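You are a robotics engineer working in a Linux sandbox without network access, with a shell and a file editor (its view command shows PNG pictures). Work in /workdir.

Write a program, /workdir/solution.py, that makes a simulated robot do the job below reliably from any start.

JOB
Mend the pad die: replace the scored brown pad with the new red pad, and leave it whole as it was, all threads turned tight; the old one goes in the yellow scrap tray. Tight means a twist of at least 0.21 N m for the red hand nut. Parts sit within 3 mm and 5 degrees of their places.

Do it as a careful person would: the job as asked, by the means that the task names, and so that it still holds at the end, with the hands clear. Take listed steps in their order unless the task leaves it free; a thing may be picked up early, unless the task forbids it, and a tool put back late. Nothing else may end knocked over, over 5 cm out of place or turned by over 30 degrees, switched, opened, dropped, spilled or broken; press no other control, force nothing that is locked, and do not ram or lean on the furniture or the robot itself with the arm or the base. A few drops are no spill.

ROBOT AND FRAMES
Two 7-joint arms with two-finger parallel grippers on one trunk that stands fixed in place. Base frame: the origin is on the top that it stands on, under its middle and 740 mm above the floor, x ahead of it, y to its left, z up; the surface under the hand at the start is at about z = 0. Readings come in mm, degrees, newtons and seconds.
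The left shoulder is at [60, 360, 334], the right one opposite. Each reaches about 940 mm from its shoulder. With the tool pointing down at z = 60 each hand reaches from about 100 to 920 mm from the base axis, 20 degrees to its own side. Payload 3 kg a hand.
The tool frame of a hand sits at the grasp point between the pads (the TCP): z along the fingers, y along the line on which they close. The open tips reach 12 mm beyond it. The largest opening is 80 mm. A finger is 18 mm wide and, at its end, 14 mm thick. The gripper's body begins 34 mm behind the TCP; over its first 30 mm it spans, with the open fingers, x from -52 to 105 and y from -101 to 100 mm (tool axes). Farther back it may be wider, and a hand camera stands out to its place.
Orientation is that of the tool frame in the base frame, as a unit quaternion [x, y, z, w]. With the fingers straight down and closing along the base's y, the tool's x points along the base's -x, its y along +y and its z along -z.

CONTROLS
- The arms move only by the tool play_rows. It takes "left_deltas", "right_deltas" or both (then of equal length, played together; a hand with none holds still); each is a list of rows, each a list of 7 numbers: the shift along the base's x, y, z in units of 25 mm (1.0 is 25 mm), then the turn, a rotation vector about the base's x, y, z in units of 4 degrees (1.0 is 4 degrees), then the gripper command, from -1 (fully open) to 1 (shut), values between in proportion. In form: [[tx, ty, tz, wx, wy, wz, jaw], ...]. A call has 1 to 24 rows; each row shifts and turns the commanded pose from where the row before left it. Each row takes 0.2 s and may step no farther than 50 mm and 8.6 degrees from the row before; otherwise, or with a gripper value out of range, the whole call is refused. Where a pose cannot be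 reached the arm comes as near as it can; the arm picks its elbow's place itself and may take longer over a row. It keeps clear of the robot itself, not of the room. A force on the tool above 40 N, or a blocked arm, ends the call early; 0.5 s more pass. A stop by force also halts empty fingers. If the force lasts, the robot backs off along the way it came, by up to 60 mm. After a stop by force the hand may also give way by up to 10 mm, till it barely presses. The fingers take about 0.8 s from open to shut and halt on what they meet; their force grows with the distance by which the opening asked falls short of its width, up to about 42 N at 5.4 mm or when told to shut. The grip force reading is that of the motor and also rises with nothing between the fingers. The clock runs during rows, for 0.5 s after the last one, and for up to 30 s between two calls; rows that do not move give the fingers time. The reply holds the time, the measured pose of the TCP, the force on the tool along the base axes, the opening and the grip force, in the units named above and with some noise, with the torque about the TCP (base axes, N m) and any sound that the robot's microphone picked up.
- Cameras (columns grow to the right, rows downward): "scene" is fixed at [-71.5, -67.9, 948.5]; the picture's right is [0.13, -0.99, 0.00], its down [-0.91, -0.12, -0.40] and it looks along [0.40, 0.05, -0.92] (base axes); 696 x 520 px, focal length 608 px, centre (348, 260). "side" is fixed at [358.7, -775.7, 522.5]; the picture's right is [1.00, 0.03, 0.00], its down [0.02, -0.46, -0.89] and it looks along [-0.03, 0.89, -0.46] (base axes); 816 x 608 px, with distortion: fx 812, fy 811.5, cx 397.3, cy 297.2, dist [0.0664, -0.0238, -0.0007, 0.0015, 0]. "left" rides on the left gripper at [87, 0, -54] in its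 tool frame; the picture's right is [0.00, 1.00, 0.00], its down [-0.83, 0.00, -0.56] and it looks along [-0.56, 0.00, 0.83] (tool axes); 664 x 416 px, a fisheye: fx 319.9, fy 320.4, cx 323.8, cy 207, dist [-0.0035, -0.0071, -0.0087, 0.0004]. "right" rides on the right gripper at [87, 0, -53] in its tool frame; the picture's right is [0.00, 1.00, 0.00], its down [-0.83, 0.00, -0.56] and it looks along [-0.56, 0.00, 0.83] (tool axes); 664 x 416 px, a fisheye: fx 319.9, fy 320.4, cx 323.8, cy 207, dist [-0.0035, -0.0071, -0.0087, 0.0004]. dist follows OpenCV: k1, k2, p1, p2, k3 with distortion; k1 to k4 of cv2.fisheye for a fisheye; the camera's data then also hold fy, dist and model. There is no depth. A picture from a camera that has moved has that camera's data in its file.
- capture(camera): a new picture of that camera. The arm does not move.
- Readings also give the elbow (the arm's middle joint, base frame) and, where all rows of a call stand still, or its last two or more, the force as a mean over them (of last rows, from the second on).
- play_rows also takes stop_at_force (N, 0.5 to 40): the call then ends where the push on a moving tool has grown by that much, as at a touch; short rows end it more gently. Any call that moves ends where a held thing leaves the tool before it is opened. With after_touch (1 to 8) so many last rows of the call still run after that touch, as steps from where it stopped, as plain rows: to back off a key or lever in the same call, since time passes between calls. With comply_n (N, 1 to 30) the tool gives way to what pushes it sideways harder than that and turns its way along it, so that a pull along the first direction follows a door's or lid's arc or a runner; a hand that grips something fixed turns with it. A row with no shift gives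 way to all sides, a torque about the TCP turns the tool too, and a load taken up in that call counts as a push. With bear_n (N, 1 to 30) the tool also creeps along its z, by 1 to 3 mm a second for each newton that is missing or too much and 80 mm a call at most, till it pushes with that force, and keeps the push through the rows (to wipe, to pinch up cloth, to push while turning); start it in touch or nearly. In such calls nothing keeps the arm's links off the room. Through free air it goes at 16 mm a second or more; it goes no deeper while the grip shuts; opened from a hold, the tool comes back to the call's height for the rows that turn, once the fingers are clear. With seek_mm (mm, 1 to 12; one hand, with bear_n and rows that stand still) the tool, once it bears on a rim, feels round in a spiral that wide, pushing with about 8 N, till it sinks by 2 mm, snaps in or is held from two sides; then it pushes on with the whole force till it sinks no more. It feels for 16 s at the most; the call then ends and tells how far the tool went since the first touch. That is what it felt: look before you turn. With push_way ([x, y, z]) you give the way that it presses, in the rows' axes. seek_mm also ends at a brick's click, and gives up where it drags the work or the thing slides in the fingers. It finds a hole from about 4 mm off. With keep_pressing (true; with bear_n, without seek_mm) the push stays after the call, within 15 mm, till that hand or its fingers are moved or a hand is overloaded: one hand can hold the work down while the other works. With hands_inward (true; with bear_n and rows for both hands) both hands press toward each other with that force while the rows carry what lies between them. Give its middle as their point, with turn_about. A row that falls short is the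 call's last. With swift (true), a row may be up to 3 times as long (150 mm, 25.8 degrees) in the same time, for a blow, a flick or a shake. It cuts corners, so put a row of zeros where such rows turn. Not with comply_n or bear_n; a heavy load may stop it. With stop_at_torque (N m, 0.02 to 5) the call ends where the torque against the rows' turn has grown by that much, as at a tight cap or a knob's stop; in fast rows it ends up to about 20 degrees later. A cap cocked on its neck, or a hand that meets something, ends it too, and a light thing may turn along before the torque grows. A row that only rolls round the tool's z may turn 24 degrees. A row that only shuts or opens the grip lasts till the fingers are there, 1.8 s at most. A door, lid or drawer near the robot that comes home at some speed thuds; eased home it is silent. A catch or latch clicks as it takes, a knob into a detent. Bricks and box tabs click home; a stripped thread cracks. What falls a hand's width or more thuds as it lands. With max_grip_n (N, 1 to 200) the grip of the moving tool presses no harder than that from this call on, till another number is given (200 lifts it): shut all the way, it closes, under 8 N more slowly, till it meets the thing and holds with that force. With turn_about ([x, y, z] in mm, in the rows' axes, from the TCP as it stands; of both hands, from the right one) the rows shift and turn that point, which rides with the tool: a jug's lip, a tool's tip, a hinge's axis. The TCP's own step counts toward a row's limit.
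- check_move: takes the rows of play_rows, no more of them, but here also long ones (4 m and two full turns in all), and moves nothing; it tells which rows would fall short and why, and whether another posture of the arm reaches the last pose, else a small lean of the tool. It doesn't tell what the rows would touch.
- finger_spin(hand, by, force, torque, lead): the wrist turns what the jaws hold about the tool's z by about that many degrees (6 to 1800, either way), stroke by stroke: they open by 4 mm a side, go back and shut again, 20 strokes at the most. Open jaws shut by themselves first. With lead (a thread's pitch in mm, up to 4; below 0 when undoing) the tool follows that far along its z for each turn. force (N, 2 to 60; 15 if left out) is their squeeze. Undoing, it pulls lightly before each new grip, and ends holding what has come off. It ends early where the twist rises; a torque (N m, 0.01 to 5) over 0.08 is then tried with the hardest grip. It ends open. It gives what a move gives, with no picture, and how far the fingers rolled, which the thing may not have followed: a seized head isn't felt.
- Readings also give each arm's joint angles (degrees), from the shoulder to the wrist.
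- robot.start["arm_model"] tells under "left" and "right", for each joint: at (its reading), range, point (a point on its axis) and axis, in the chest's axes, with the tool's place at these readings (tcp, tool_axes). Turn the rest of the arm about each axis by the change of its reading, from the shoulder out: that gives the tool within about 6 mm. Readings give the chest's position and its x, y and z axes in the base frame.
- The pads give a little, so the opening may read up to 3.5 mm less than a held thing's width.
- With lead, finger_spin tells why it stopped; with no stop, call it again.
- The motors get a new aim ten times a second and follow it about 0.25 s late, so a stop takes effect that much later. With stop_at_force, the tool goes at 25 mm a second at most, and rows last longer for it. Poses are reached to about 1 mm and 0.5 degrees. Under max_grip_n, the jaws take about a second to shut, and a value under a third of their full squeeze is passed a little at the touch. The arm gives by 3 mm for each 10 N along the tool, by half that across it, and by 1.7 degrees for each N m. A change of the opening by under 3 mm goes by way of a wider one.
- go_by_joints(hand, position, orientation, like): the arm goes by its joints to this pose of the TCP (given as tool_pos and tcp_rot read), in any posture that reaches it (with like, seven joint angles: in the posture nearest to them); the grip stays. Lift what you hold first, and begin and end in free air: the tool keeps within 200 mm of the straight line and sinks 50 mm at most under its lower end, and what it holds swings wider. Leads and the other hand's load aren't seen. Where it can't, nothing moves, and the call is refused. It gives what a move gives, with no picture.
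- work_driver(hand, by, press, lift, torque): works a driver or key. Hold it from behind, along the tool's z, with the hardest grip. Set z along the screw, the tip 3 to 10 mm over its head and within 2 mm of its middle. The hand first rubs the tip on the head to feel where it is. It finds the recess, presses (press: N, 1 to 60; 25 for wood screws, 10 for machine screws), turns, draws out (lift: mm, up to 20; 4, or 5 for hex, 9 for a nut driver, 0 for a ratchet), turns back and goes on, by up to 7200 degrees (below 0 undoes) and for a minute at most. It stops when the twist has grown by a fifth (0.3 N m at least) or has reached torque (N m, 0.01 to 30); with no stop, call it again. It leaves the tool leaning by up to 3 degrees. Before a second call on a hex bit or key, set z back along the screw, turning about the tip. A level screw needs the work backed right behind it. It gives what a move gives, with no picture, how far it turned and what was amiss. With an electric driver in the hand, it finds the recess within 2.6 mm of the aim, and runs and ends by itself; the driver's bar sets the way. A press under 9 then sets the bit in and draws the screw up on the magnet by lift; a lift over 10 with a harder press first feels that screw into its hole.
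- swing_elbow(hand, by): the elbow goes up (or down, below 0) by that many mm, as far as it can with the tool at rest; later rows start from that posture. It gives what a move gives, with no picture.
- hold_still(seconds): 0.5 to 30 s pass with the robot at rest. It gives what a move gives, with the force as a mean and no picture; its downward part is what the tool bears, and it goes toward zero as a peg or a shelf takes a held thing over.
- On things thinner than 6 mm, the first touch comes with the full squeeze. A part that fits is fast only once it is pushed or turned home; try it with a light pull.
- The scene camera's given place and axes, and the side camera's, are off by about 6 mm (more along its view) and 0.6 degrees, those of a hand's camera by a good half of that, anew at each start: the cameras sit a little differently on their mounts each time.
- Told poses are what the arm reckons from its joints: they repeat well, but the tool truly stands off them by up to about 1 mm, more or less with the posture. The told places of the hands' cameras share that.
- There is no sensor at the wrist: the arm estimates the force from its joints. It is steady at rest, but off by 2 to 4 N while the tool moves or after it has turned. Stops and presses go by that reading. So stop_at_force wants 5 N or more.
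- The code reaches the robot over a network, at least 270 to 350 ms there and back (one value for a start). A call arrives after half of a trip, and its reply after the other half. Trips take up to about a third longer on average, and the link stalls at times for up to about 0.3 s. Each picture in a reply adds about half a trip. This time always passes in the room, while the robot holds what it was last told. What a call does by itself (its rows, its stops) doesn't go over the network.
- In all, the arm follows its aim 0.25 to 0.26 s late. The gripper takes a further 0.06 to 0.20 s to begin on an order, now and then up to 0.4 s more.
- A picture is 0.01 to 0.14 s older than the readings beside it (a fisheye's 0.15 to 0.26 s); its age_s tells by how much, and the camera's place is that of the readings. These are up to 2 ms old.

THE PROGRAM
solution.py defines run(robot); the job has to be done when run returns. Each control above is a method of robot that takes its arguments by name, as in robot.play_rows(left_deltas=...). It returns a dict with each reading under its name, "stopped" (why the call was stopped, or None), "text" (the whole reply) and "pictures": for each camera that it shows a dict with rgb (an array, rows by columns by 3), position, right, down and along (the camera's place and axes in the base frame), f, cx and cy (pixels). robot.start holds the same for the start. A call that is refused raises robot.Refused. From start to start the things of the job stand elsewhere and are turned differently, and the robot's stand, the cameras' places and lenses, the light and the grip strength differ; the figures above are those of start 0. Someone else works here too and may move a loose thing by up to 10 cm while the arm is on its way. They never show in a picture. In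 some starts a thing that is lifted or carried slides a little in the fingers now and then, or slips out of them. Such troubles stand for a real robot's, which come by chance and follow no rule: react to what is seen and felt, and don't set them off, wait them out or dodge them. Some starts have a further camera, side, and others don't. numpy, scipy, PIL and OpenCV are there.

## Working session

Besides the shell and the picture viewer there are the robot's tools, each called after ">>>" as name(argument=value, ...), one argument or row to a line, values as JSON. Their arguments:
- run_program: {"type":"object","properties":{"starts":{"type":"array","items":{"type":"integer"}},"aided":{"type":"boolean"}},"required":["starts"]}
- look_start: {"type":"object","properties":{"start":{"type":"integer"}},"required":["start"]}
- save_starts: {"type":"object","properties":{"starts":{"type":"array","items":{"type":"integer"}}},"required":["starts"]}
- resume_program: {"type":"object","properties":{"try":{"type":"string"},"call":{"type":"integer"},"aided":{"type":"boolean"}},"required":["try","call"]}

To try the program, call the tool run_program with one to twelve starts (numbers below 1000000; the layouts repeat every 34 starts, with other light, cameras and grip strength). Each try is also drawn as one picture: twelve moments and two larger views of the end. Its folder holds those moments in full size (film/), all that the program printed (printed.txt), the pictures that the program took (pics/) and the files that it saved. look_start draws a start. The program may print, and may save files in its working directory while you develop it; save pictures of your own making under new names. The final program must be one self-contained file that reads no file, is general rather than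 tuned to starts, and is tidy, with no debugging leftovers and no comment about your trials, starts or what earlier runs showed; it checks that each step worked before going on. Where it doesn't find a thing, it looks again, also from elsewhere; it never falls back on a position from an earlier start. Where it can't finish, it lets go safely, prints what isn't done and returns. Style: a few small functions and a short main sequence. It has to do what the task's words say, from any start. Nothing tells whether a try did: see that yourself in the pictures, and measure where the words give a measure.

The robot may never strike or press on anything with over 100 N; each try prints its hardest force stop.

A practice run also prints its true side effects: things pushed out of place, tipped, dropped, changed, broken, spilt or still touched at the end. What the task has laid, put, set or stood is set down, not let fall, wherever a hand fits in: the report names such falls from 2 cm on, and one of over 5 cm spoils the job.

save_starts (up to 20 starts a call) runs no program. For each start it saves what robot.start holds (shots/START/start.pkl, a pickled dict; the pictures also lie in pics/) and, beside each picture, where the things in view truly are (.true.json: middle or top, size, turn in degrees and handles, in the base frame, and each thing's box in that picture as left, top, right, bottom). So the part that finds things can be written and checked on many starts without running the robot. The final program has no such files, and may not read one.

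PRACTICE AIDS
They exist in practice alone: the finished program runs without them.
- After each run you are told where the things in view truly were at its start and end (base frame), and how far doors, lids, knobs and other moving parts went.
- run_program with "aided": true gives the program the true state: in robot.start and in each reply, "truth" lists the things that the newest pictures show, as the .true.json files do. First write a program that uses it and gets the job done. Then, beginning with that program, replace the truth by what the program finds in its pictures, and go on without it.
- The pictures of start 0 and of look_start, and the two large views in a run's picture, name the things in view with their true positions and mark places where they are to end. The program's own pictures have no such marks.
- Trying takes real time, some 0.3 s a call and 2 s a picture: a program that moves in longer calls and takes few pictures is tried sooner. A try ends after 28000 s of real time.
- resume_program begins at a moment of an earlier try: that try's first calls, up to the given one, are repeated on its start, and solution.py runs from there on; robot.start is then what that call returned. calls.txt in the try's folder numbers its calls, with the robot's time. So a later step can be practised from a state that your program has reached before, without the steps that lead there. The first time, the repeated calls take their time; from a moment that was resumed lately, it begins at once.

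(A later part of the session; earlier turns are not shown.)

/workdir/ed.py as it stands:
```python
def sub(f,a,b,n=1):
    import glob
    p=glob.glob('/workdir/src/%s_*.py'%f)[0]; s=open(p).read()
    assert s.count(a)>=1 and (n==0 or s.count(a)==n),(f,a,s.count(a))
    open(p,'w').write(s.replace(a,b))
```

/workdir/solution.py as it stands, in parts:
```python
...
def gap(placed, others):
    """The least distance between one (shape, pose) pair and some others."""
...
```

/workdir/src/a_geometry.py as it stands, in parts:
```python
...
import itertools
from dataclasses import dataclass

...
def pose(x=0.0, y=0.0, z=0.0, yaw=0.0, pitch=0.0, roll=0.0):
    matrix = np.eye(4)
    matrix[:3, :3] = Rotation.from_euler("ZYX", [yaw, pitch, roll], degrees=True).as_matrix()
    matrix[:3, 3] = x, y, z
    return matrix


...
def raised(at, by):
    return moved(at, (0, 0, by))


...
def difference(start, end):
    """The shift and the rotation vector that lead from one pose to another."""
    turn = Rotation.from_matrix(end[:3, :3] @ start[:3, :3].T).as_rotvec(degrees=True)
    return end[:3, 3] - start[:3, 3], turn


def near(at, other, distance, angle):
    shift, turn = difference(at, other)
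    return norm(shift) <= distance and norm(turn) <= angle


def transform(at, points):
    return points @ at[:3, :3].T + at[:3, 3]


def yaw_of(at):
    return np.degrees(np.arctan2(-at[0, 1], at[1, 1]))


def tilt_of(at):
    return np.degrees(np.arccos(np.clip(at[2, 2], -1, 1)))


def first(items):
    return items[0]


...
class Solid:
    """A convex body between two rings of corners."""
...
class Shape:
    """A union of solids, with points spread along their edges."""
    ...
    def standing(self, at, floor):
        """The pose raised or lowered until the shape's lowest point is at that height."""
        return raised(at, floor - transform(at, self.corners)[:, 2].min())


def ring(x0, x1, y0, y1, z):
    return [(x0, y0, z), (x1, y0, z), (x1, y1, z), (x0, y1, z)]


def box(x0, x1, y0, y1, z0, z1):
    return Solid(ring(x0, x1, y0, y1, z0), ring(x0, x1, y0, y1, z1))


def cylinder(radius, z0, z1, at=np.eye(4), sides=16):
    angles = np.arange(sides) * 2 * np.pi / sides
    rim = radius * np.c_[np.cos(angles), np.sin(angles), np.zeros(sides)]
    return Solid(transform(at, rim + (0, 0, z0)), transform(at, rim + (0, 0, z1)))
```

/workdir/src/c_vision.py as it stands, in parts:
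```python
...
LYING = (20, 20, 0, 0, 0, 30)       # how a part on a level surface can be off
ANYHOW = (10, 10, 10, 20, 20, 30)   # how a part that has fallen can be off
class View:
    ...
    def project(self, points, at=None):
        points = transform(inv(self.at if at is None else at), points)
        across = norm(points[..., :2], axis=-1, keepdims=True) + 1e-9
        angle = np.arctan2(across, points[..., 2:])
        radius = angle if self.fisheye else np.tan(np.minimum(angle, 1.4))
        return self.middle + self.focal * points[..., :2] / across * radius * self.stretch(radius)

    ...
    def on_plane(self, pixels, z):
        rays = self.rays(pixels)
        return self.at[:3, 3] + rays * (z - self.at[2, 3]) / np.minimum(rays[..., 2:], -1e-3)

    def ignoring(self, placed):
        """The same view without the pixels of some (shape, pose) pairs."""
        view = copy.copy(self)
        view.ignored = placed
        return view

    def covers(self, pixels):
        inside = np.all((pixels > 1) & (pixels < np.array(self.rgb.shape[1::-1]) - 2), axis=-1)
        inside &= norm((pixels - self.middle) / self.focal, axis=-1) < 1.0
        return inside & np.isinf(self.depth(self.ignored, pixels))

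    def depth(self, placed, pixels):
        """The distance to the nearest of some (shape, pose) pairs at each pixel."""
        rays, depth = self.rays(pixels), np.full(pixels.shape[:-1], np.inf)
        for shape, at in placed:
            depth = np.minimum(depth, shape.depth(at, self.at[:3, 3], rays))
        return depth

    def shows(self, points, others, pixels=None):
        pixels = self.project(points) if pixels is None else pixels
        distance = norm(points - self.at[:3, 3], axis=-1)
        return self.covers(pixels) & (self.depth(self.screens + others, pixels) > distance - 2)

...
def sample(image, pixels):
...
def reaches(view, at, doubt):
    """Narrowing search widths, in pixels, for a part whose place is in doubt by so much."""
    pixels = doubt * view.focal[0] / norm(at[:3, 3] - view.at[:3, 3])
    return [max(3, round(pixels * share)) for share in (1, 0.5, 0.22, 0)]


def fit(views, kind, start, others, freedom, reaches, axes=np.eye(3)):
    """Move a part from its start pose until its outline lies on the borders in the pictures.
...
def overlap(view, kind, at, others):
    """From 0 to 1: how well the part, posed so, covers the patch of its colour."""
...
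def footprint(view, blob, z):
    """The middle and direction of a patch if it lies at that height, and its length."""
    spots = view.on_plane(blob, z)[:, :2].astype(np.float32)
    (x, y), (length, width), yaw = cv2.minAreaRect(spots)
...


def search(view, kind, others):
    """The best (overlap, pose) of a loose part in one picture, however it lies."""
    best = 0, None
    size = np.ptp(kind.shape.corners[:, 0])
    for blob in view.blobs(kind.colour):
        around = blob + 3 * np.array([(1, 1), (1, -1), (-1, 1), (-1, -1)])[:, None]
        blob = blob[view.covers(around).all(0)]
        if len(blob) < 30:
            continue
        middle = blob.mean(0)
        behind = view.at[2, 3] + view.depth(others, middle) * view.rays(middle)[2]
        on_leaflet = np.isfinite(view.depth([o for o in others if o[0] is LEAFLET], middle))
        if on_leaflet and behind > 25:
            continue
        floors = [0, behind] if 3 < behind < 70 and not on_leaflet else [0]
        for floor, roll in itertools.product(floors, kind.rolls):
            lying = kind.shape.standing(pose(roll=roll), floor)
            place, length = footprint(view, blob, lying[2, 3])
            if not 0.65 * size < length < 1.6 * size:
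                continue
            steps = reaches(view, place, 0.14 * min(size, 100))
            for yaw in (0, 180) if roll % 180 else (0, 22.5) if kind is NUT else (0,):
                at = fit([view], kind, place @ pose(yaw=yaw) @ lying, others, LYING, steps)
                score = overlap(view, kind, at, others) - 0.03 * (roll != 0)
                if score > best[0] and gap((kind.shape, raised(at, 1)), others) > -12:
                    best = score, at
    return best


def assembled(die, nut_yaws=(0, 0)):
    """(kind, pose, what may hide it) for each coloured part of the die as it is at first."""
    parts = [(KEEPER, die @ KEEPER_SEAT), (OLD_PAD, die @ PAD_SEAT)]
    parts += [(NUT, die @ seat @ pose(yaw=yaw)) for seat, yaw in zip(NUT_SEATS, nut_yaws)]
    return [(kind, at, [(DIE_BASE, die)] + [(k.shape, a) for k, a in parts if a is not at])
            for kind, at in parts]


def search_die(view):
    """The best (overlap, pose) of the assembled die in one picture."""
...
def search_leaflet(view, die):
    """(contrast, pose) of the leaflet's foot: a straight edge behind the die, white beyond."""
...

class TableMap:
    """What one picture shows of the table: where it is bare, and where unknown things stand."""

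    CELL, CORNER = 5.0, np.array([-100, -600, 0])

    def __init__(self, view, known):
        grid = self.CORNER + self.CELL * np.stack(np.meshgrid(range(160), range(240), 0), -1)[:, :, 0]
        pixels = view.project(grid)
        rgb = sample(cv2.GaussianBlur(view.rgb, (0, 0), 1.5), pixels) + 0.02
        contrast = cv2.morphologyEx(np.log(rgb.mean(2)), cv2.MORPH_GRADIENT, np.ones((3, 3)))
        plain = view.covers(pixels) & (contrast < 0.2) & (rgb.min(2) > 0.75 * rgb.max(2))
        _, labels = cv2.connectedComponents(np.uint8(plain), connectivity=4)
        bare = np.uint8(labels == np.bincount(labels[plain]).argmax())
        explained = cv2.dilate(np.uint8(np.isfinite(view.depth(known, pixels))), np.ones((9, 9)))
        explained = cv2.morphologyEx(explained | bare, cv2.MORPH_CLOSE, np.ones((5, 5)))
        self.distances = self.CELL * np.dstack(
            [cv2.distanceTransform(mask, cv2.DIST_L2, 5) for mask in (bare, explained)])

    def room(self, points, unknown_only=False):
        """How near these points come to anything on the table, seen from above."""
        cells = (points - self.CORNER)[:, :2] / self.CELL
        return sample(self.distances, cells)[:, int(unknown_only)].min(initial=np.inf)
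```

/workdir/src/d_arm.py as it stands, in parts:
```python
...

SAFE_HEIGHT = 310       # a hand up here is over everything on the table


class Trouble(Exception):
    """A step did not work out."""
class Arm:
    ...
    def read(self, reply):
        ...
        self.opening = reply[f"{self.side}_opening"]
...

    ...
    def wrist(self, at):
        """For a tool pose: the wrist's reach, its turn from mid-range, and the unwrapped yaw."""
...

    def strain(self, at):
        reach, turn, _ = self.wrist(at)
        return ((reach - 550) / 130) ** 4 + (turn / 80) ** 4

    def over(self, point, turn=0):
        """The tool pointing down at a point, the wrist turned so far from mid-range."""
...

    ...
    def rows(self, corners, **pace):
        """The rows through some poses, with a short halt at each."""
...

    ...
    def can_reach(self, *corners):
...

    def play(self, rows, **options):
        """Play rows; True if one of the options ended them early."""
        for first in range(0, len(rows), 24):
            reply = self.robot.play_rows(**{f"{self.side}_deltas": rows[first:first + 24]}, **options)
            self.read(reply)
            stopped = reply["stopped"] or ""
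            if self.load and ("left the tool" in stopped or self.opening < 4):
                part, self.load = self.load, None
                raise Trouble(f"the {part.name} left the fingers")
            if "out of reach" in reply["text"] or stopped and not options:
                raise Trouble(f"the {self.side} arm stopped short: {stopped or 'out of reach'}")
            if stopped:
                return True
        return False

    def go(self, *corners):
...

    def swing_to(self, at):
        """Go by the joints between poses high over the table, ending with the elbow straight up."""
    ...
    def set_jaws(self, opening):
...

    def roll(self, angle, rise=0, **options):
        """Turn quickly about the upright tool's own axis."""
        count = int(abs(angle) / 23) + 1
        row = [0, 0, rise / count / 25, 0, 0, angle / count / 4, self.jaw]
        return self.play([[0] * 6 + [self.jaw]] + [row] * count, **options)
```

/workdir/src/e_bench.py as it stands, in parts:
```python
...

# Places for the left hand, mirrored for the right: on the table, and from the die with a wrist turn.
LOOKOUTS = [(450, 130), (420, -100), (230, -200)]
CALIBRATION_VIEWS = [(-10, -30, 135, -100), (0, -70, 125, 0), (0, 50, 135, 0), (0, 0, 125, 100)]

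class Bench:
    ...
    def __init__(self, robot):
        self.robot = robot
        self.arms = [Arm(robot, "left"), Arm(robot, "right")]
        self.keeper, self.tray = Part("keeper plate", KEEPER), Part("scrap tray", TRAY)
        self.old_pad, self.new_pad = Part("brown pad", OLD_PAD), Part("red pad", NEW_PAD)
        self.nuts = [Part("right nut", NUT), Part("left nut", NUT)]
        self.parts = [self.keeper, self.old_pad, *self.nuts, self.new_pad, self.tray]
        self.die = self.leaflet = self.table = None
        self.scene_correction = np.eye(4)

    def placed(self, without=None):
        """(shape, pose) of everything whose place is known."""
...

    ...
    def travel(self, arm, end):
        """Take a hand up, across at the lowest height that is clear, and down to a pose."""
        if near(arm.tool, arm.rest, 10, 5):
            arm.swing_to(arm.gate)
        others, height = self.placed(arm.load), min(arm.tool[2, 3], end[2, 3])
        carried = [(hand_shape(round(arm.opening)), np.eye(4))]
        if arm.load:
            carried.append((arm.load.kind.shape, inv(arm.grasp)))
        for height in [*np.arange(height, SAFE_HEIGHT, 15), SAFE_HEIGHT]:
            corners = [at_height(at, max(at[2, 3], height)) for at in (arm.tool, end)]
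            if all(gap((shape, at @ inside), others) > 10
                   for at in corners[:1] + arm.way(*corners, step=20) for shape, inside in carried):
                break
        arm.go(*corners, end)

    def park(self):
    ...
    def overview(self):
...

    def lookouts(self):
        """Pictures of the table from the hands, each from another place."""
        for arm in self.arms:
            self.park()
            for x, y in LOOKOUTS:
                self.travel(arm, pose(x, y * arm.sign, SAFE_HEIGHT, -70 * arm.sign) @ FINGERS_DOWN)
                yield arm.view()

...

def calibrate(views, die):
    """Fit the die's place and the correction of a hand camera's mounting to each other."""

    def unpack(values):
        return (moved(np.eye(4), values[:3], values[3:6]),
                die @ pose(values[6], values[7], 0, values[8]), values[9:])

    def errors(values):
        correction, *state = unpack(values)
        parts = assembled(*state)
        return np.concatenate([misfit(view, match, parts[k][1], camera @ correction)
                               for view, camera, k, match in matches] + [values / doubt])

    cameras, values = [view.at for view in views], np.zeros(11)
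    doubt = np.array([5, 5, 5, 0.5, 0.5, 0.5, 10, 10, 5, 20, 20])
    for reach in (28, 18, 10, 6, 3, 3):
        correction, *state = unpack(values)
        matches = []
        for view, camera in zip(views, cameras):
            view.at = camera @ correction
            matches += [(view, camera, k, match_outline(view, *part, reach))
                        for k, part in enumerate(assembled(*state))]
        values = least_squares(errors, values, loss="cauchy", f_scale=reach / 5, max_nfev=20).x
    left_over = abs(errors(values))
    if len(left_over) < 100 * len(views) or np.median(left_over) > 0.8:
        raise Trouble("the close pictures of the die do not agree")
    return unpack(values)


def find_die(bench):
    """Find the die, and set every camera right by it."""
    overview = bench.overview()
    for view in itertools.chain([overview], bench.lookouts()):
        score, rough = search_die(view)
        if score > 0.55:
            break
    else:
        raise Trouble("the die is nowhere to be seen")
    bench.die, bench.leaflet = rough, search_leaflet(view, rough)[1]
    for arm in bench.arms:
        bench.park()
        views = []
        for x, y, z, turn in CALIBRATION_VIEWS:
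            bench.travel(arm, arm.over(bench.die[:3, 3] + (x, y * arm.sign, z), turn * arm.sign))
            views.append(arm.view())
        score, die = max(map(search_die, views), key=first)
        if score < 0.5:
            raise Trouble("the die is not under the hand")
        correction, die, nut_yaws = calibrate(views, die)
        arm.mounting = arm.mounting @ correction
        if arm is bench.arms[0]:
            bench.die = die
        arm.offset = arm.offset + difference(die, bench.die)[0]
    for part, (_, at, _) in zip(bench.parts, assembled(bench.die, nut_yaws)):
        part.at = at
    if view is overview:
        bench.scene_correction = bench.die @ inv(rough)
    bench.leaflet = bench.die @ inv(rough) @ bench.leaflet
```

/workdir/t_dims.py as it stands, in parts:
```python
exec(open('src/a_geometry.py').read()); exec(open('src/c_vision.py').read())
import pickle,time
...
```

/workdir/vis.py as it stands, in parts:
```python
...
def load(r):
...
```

```bash
cd /workdir && cp -r src src_019 && grep -h "finger" runs/019_start{35,46}/log.txt | cut -c1-520
cat > src/b_models.py <<'E'


# ---------------------------------------------------------------- the things of the job

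UPRIGHT, FINGERS_DOWN = pose(), pose(pitch=180)


@dataclass(eq=False)
class Kind:
    shape: Shape
    colour: tuple                       # least and most hue, least and most saturation
    grips: tuple = ()                   # (frame at the TCP with z toward the hand, width there)
    shifts: tuple = (0,)                # how far a grip may be moved along the part
    lies: tuple = (UPRIGHT,)            # the ways in which it can lie on the table
    stages: tuple = (UPRIGHT,)          # ways to set it down on the way to upright, best first
    period: int = 180                   # it looks the same after this turn about its z
    slide: tuple = (3, 0, 3, 0, 8, 0)   # how it can be off between the fingers, in the tool's axes


@dataclass(eq=False)
class Part:
    name: str
    kind: Kind
    at: np.ndarray = None               # None while its place is unknown


RED, BROWN = (-20, 11, 0.45, 1), (10, 36, 0.3, 0.85)
YELLOW, BLUE = (36, 65, 0.55, 1), (200, 240, 0.35, 1)

NEW_PAD = Kind(
    Shape(box(-49.5, 49.5, -15.6, 15.6, -20, -6), box(-43.5, 43.5, -10.5, 10.5, -6, 20)), RED,
    grips=((pose(z=13), 22), (pose(z=-16, roll=180), 32),
           (pose(y=-4, roll=90), 40), (pose(y=4, roll=-90), 40)),
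    shifts=(0, -12, 12, -22, 22, -32, 32),
    lies=(UPRIGHT, pose(roll=101), pose(roll=180), pose(pitch=103)),
    stages=(UPRIGHT, pose(pitch=103), pose(roll=101), pose(roll=180)))
OLD_PAD = replace(NEW_PAD, colour=BROWN)
KEEPER = Kind(
    Shape(box(-102, -45, -24, 24, -5, 5), box(45, 102, -24, 24, -5, 5),
          box(-45, 45, -24, -12, -5, 5), box(-45, 45, 12, 24, -5, 5)), BLUE,
    grips=((pose(z=9), 48),), shifts=(0, -15, 15, -40, 40, -70, 70))
NUT = Kind(
    Shape(cylinder(12.6, -1, 7), cylinder(7, -7, -1, sides=8),
          *[cylinder(3.8, -1, 6.3, pose(yaw=45 * k) @ pose(11), 8) for k in range(8)]), RED,
    grips=((pose(z=7.5), 29), (pose(z=-6, pitch=180), 29),
           (pose(z=3, pitch=90), 29), (pose(z=3, pitch=-90), 29)),
    lies=(UPRIGHT, pose(pitch=37), pose(pitch=90), pose(pitch=180)),
    stages=(UPRIGHT, pose(pitch=20), pose(pitch=90), pose(pitch=105), pose(pitch=180)),
    period=45, slide=(0.2, 0, 3, 0, 4, 20))
TRAY = Kind(
    Shape(box(-75, -72, -48, 48, -15, 15), box(72, 75, -48, 48, -15, 15),
          box(-73, 73, -50, -47, -15, 15), box(-73, 73, 47, 50, -15, 15),
          box(-73, 73, -48, 48, -15, -11)), YELLOW)

STUDS = (86, -86)
DIE_BASE = Shape(box(-100, 100, -23, 23, 0, 28),
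                 box(-100, -51, -23, 23, 28, 42), box(51, 100, -23, 23, 28, 42),
                 box(-51, 51, -23, -17, 28, 42), box(-51, 51, 17, 23, 28, 42),
                 box(-82, -58, -44, 44, 0, 10), box(58, 82, -44, 44, 0, 10),
                 *[cylinder(4, 42, 62, pose(x), 6) for x in STUDS])
LEAFLET = Shape(Solid(ring(0, 193, -210, 210, 0), ring(134, 138, -210, 210, 265)))
MAST_FOOT = Shape(cylinder(52, 0, 80), box(-120, 72, -28, 28, 80, 115))
ARM_FOOT = Shape(cylinder(95, 0, 45), cylinder(75, 45, 140))

PAD_SEAT, KEEPER_SEAT = pose(z=48), pose(z=47)
NUT_SEATS = [pose(x, 0, 59) for x in STUDS]
TRAY_FLOOR = 4
PITCH = 1.25
THREAD_LENGTH = 8       # a loose nut on the stud's tip stands this far over its seat
TWISTS = (0.30, 0.25)   # N m: what is asked for, and what will do if the fingers slip


@functools.lru_cache(maxsize=None)
def hand_shape(opening, margin=0):
    """Fingers, gripper body and camera in the tool frame."""
    inner, wide, back = opening / 2, 9 + margin / 3, -34 + margin
    fingers = []
    for side in (1, -1):
        tip = ring(-wide, wide, side * inner, side * (inner + 14 + margin / 3), -6)
        root = ring(-wide - 2, wide + 2, side * inner, side * (inner + 28 + margin / 3), -34)
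        fingers += [Solid(tip, np.add(tip, (0, 0, 18))), Solid(tip, root)]
    return Shape(*fingers, box(-32 - margin, 32 + margin, -101 - margin, 101 + margin, -110, back),
                 box(-52 - margin, 52 + margin, -55, 55, -230, -64),
                 box(68, 105 + margin, -21 - margin, 21 + margin, -100, back - 8))
E
python - <<'E'
from ed import sub
import re
sub('a','from dataclasses import dataclass','from dataclasses import dataclass, replace')
s=open('src/c_vision.py').read()
a=s.index('def search(view, kind, others):'); b=s.index('def assembled(')
s=s[:a]+'''def patches(view, kind, others, least):
    """The patches of a part's colour that have at least this share of its length, largest first."""
    found, size = [], np.ptp(kind.shape.corners[:, 0])
    for blob in view.blobs(kind.colour):
        around = blob + 3 * np.array([(1, 1), (1, -1), (-1, 1), (-1, -1)])[:, None]
        blob = blob[view.covers(around).all(0)]
        if len(blob) > 30 and least < footprint(view, blob, 10)[1] / size < 2:
            middle = blob.mean(0)
            behind = view.depth([other for other in others if other[0] is LEAFLET], middle)
            if np.isinf(behind) or view.at[2, 3] + behind * view.rays(middle)[2] < 25:
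                found.append(blob)
    return sorted(found, key=len, reverse=True)


def search(view, kind, lying, others):
    """The best (overlap, pose) in one picture for a part at a known height and tilt."""
    best = 0, None
    for blob in patches(view, kind, others, 0.65):
        place = footprint(view, blob, lying[2, 3])[0]
        steps = reaches(view, place, 5 if kind is NUT else 14)
        for yaw in (0, 202.5 if kind is NUT else 180):
            at = fit([view], kind, place @ pose(yaw=yaw) @ lying, others, LYING, steps)
            if gap((kind.shape, raised(at, 1)), others) > -12:
                best = max(best, (overlap(view, kind, at, others), at), key=first)
    return best


def search_fallen(views, kind, rough, others):
    """The best (overlap, pose) of a part that may lie anyhow, from close pictures round it."""
    sightings = []
    for view in views:
        blobs = [blob for blob in patches(view, kind, others, 0.2)
                 if norm(view.on_plane(blob, 10) - rough[:3, 3], axis=1).min() < 70]
        sightings += [(view, blob) for blob in blobs[:1]]
    if len(sightings) < 2:
        return 0, None
    rays = [view.rays(blob.mean(0)) for view, blob in sightings]
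    across = [np.eye(3) - np.outer(ray, ray) for ray in rays]
    middle = np.linalg.solve(sum(across), sum(a @ view.at[:3, 3] for a, (view, _) in zip(across, sightings)))
    view, blob = max(sightings, key=lambda sighting: len(sighting[1]))
    yaw, best = yaw_of(footprint(view, blob, middle[2])[0]), (0, None)
    steps = reaches(view, rough, 6 if kind is NUT else 18)
    for lie, turn in itertools.product(kind.lies, (0, 90, 180, 270)):
        free = pose(*middle, yaw + turn * (1.125 if kind is NUT else 1)) @ lie
        for start, freedom, bonus in (kind.shape.standing(free, 0), LYING, 0.02), (free, ANYHOW, 0):
            at = fit(views, kind, start, others, freedom, steps[:1] + steps)
            score = np.mean([overlap(view, kind, at, others) for view, _ in sightings])
            if transform(at, kind.shape.corners)[:, 2].min() > -2.5:
                best = max(best, (score + bonus, at), key=first)
    return best


'''+s[b:]
a=s.index('class TableMap:')
s=s[:a]+'''class TableMap:
    """Where the table has been seen to be free of things that are no part of the job."""

    CELL, CORNER = 5.0, np.array([-100, -600, 0])
    GRID = CORNER + CELL * np.stack(np.meshgrid(range(160), range(240), 0), -1)[:, :, 0]

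    def __init__(self):
        self.distances = np.zeros(self.GRID.shape[:2], np.float32)

    def update(self, view, known):
        pixels, shown = view.project(self.GRID), view.shows(self.GRID, [])
        rgb = sample(cv2.GaussianBlur(view.rgb, (0, 0), 1.5), pixels) + 0.02
        contrast = cv2.morphologyEx(np.log(rgb.mean(2)), cv2.MORPH_GRADIENT, np.ones((3, 3)))
        plain = shown & (contrast < 0.2) & (rgb.min(2) > 0.75 * rgb.max(2))
        _, labels = cv2.connectedComponents(np.uint8(plain), connectivity=4)
        bare = np.uint8(labels == np.bincount(labels[plain], minlength=1).argmax())
        explained = cv2.dilate(np.uint8(np.isfinite(view.depth(known, pixels))), np.ones((9, 9)))
        free = np.where(shown, explained | bare, self.distances > 0)
        free = cv2.morphologyEx(free, cv2.MORPH_CLOSE, np.ones((5, 5)))
        self.distances = self.CELL * cv2.distanceTransform(free, cv2.DIST_L2, 5)

    def room(self, points):
        """How near these points come to such things, seen from above."""
        return sample(self.distances, (points - self.CORNER)[:, :2] / self.CELL).min(initial=np.inf)
'''
open('src/c_vision.py','w').write(s)

sub('d','''        reach, turn, _ = self.wrist(at)
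        return ((reach - 550) / 130) ** 4 + (turn / 80) ** 4
''','''        """How ill a tool pose suits the arm: worst if it folds the arm or lays the wrist low."""
        reach, turn, _ = self.wrist(at)
        folded, low = 430 - reach, norm(at[:2, 3] - self.shoulder) - reach - 70
        return ((reach - 550) / 130) ** 4 + (turn / 80) ** 4 + max(folded, low, 0)
''')
sub('d','''                part, self.load = self.load, None
''','''                part, self.load.at, self.load = self.load, None, None
''')
sub('d','''        for first in range(0, len(rows), 24):
            reply = self.robot.play_rows(**{f"{self.side}_deltas": rows[first:first + 24]}, **options)
''','''        for k in range(0, len(rows), 24):
            reply = self.robot.play_rows(**{f"{self.side}_deltas": rows[k:k + 24]}, **options)
''')
sub('d','''    def roll(self''','''    def release(self, opening):
        """Open the fingers and draw them up."""
        self.load = None
        self.set_jaws(opening)
        self.go(raised(self.tool, LOOK_HEIGHT))

    def roll(self''')
sub('d','''SAFE_HEIGHT = 310       # a hand up here is over everything on the table
''','''SAFE_HEIGHT = 310       # a hand up here is over everything on the table
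LOOK_HEIGHT = 60        # of a hand over its grasp when it looks at a part
LIFT = 40               # of a held part over its place
''')

s=open('src/e_bench.py').read()
a=s.index('    def lookouts(self):'); b=s.index('def calibrate(')
s=s[:a]+'''    def all_views(self):
        """The overview, then pictures of the table from the hands, each from another place."""
        yield self.overview()
        for (x, y, turn), arm in itertools.product(LOOKOUTS, self.arms):
            self.travel(arm, arm.over((x, y * arm.sign, SAFE_HEIGHT + 20), turn * arm.sign))
            yield arm.view()

    def close_views(self, place):
        """Pictures of one place from several sides."""
        arm = min(self.arms, key=lambda arm: arm.strain(arm.over(place[:3, 3])))
        views = []
        for turn in (-120, -40, 40, 120):
            for height in (120, 170, 230):
                tool, hand = arm.over((*place[:2, 3], height), turn), hand_shape(80, 15)
                if gap((hand, tool), self.placed()) > 0 and arm.can_reach(raised(tool, 50), tool):
                    arm.jaw = -1
                    self.travel(arm, tool)
                    views.append(arm.view())
                    break
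        return views

    def seen_at(self, part, view):
        """Where a picture shows a part that has not been upset, or None."""
        kind, others, best = part.kind, self.placed(part), (0, None)
        view, lying = view.ignoring(self.lookalikes(part)), kind.shape.standing(UPRIGHT, 0)
        if part.at is not None:
            at = fit([view], kind, part.at, others, LYING, reaches(view, part.at, 9))
            best, lying = (overlap(view, kind, at, others), at), inv(pose(*at[:2, 3], 0, yaw_of(at))) @ at
        if best[0] < 0.85:
            best = max(best, search(view, kind, lying, others), key=first)
        return best[1] if best[0] > 0.7 else None

    def track(self, part, view):
        """Take a part's place from a picture if it has plainly moved; True if so."""
        at = self.seen_at(part, view)
        changed = at is not None and (part.at is None or not near(at, part.at, 10, 25))
        if changed:
            part.at = at
        return changed

    def hunt(self, part):
        """Find a part that may lie anywhere and anyhow."""
        tried, others, lookalikes = [], self.placed(part), self.lookalikes(part)
        for view in self.all_views():
            for blob in patches(view.ignoring(lookalikes), part.kind, others, 0.3):
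                rough = footprint(view, blob, 10)[0]
                if self.table.room(rough[None, :3, 3]) > 0 and not any(near(rough, at, 30, 180) for at in tried):
                    tried.append(rough)
                    views = [view.ignoring(lookalikes) for view in self.close_views(rough)]
                    score, at = search_fallen(views, part.kind, rough, others)
                    if score > 0.7:
                        return at
        raise Trouble(f"the {part.name} is nowhere to be seen")

    def survey(self):
        """Look over the table for what has moved, and hunt for what is missing."""
        view = self.overview()
        contrast, leaflet = search_leaflet(view, self.die)
        if contrast > 0.3:
            self.leaflet = leaflet
        missing = [part for part in self.parts if part.at is None]
        for part in self.parts[::-1]:
            if part not in missing and not self.on_die(part):
                self.track(part, view)
        if not missing:
            self.table.update(view, self.placed())
        for part in missing:
            part.at = self.hunt(part)

    def on_die(self, part):
        seats = NUT_SEATS if part.kind is NUT else [PAD_SEAT, KEEPER_SEAT]
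        return part.at is not None and tilt_of(part.at) < 15 and any(
            near(part.at, self.die @ seat, THREAD_LENGTH + 3, 180) for seat in seats)


'''+s[b:]
s=s.replace('''# Places for the left hand, mirrored for the right: on the table, and from the die with a wrist turn.
LOOKOUTS = [(450, 130), (420, -100), (230, -200)]
''','''# Places and wrist turns for the left hand, mirrored for the right: on the table, and from the die.
LOOKOUTS = [(330, -110, 0), (420, -50, -75), (300, -50, 100)]
''')
s=s.replace('''        self.die = self.leaflet = self.table = None
''','''        self.die = self.leaflet = None
        self.table = TableMap()
''')
s=s.replace('''        if near(arm.tool, arm.rest, 10, 5):
            arm.swing_to(arm.gate)
''','''        if near(arm.tool, arm.rest, 10, 5):
            self.park()
            arm.swing_to(arm.gate)
''')
a=s.index('def find_die(')
s=s[:a]+'''def find_die(bench):
    """Find the die, and set every camera right by it."""
    for count, view in enumerate(bench.all_views()):
        score, rough = search_die(view)
        if score > 0.55:
            break
    else:
        raise Trouble("the die is nowhere to be seen")
    bench.die, bench.leaflet = rough, search_leaflet(view, rough)[1]
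    for arm in bench.arms:
        views = []
        for x, y, z, turn in CALIBRATION_VIEWS:
            bench.travel(arm, arm.over(bench.die[:3, 3] + (x, y * arm.sign, z), turn * arm.sign))
            views.append(arm.view())
        score, die = max(map(search_die, views), key=first)
        if score < 0.5:
            raise Trouble("the die is not under the hand")
        correction, die, nut_yaws = calibrate(views, die)
        arm.mounting = arm.mounting @ correction
        if arm is bench.arms[0]:
            bench.die = die
        arm.offset = arm.offset + difference(die, bench.die)[0]
    for part, (_, at, _) in zip(bench.parts, assembled(bench.die, nut_yaws)):
        part.at = at
    correction = bench.die @ inv(rough)
    bench.leaflet = correction @ bench.leaflet
    if count == 0:
        bench.scene_correction = correction @ bench.scene_correction


def find_loose_things(bench):
    """Find the tray and the new pad, and map the table from above and from both hands."""
    views, loose = [], [bench.tray, bench.new_pad]
    for view in bench.all_views():
        views.append(view)
        loose = [part for part in loose if part.at is None and not bench.track(part, view)]
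        if len(views) > 2 and not loose:
            break
    else:
        raise Trouble(f"the {loose[0].name} is nowhere to be seen")
    for view in reversed(views):
        bench.table.update(view, bench.placed())
'''
open('src/e_bench.py','w').write(s)
E
```

```text
317 t694 finger l 0 {'by': 360, 'force': 25, 'torque': 0.3, 'lead': 1.25} [ 255.4 -146.3   66.4] [-161.2   -0.3    0.3] o 44.6 F [-1  0 -2] e [203 190] q [ 40  29  26 127 -26  28 -74] ['fingers rolled: 180.0', 'strokes: 3', 'stopped: the twist at the wrist rose to the torque asked for']
367 t822 finger r 0 {'by': 360, 'force': 25, 'torque': 0.3, 'lead': 1.25} [255.   25.9  66.2] [31.9  0.2  0.1] o 45.6 F [-4 -3  2] e [ 134 -220] q [ 61  14   2 149  -1  16  32] ['fingers rolled: 210.0', 'strokes: 3', 'stopped: the twist at the wrist rose to the torque asked for']
275 t633 finger l 0 {'by': 360, 'force': 25, 'torque': 0.3, 'lead': 1.25} [353.8 -95.7  66.6] [-177.9    0.1    0. ] o 45.6 F [ 0  0 -2] e [217 210] q [  37   28   19  128  -19   28 -107] ['fingers rolled: 203.0', 'strokes: 3', 'stopped: the twist at the wrist rose to the torque asked for']
328 t770 finger r 0 {'by': 360, 'force': 25, 'torque': 0.3, 'lead': 1.25} [354.9  76.8  65.6] [34.9 -0.4  0.1] o 44.8 F [ 2  2 -1] e [ 157 -179] q [ 65  24  -8 132   8  24  15] ['fingers rolled: 202.0', 'strokes: 3', 'stopped: the twist at the wrist rose to the torque asked for']
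```

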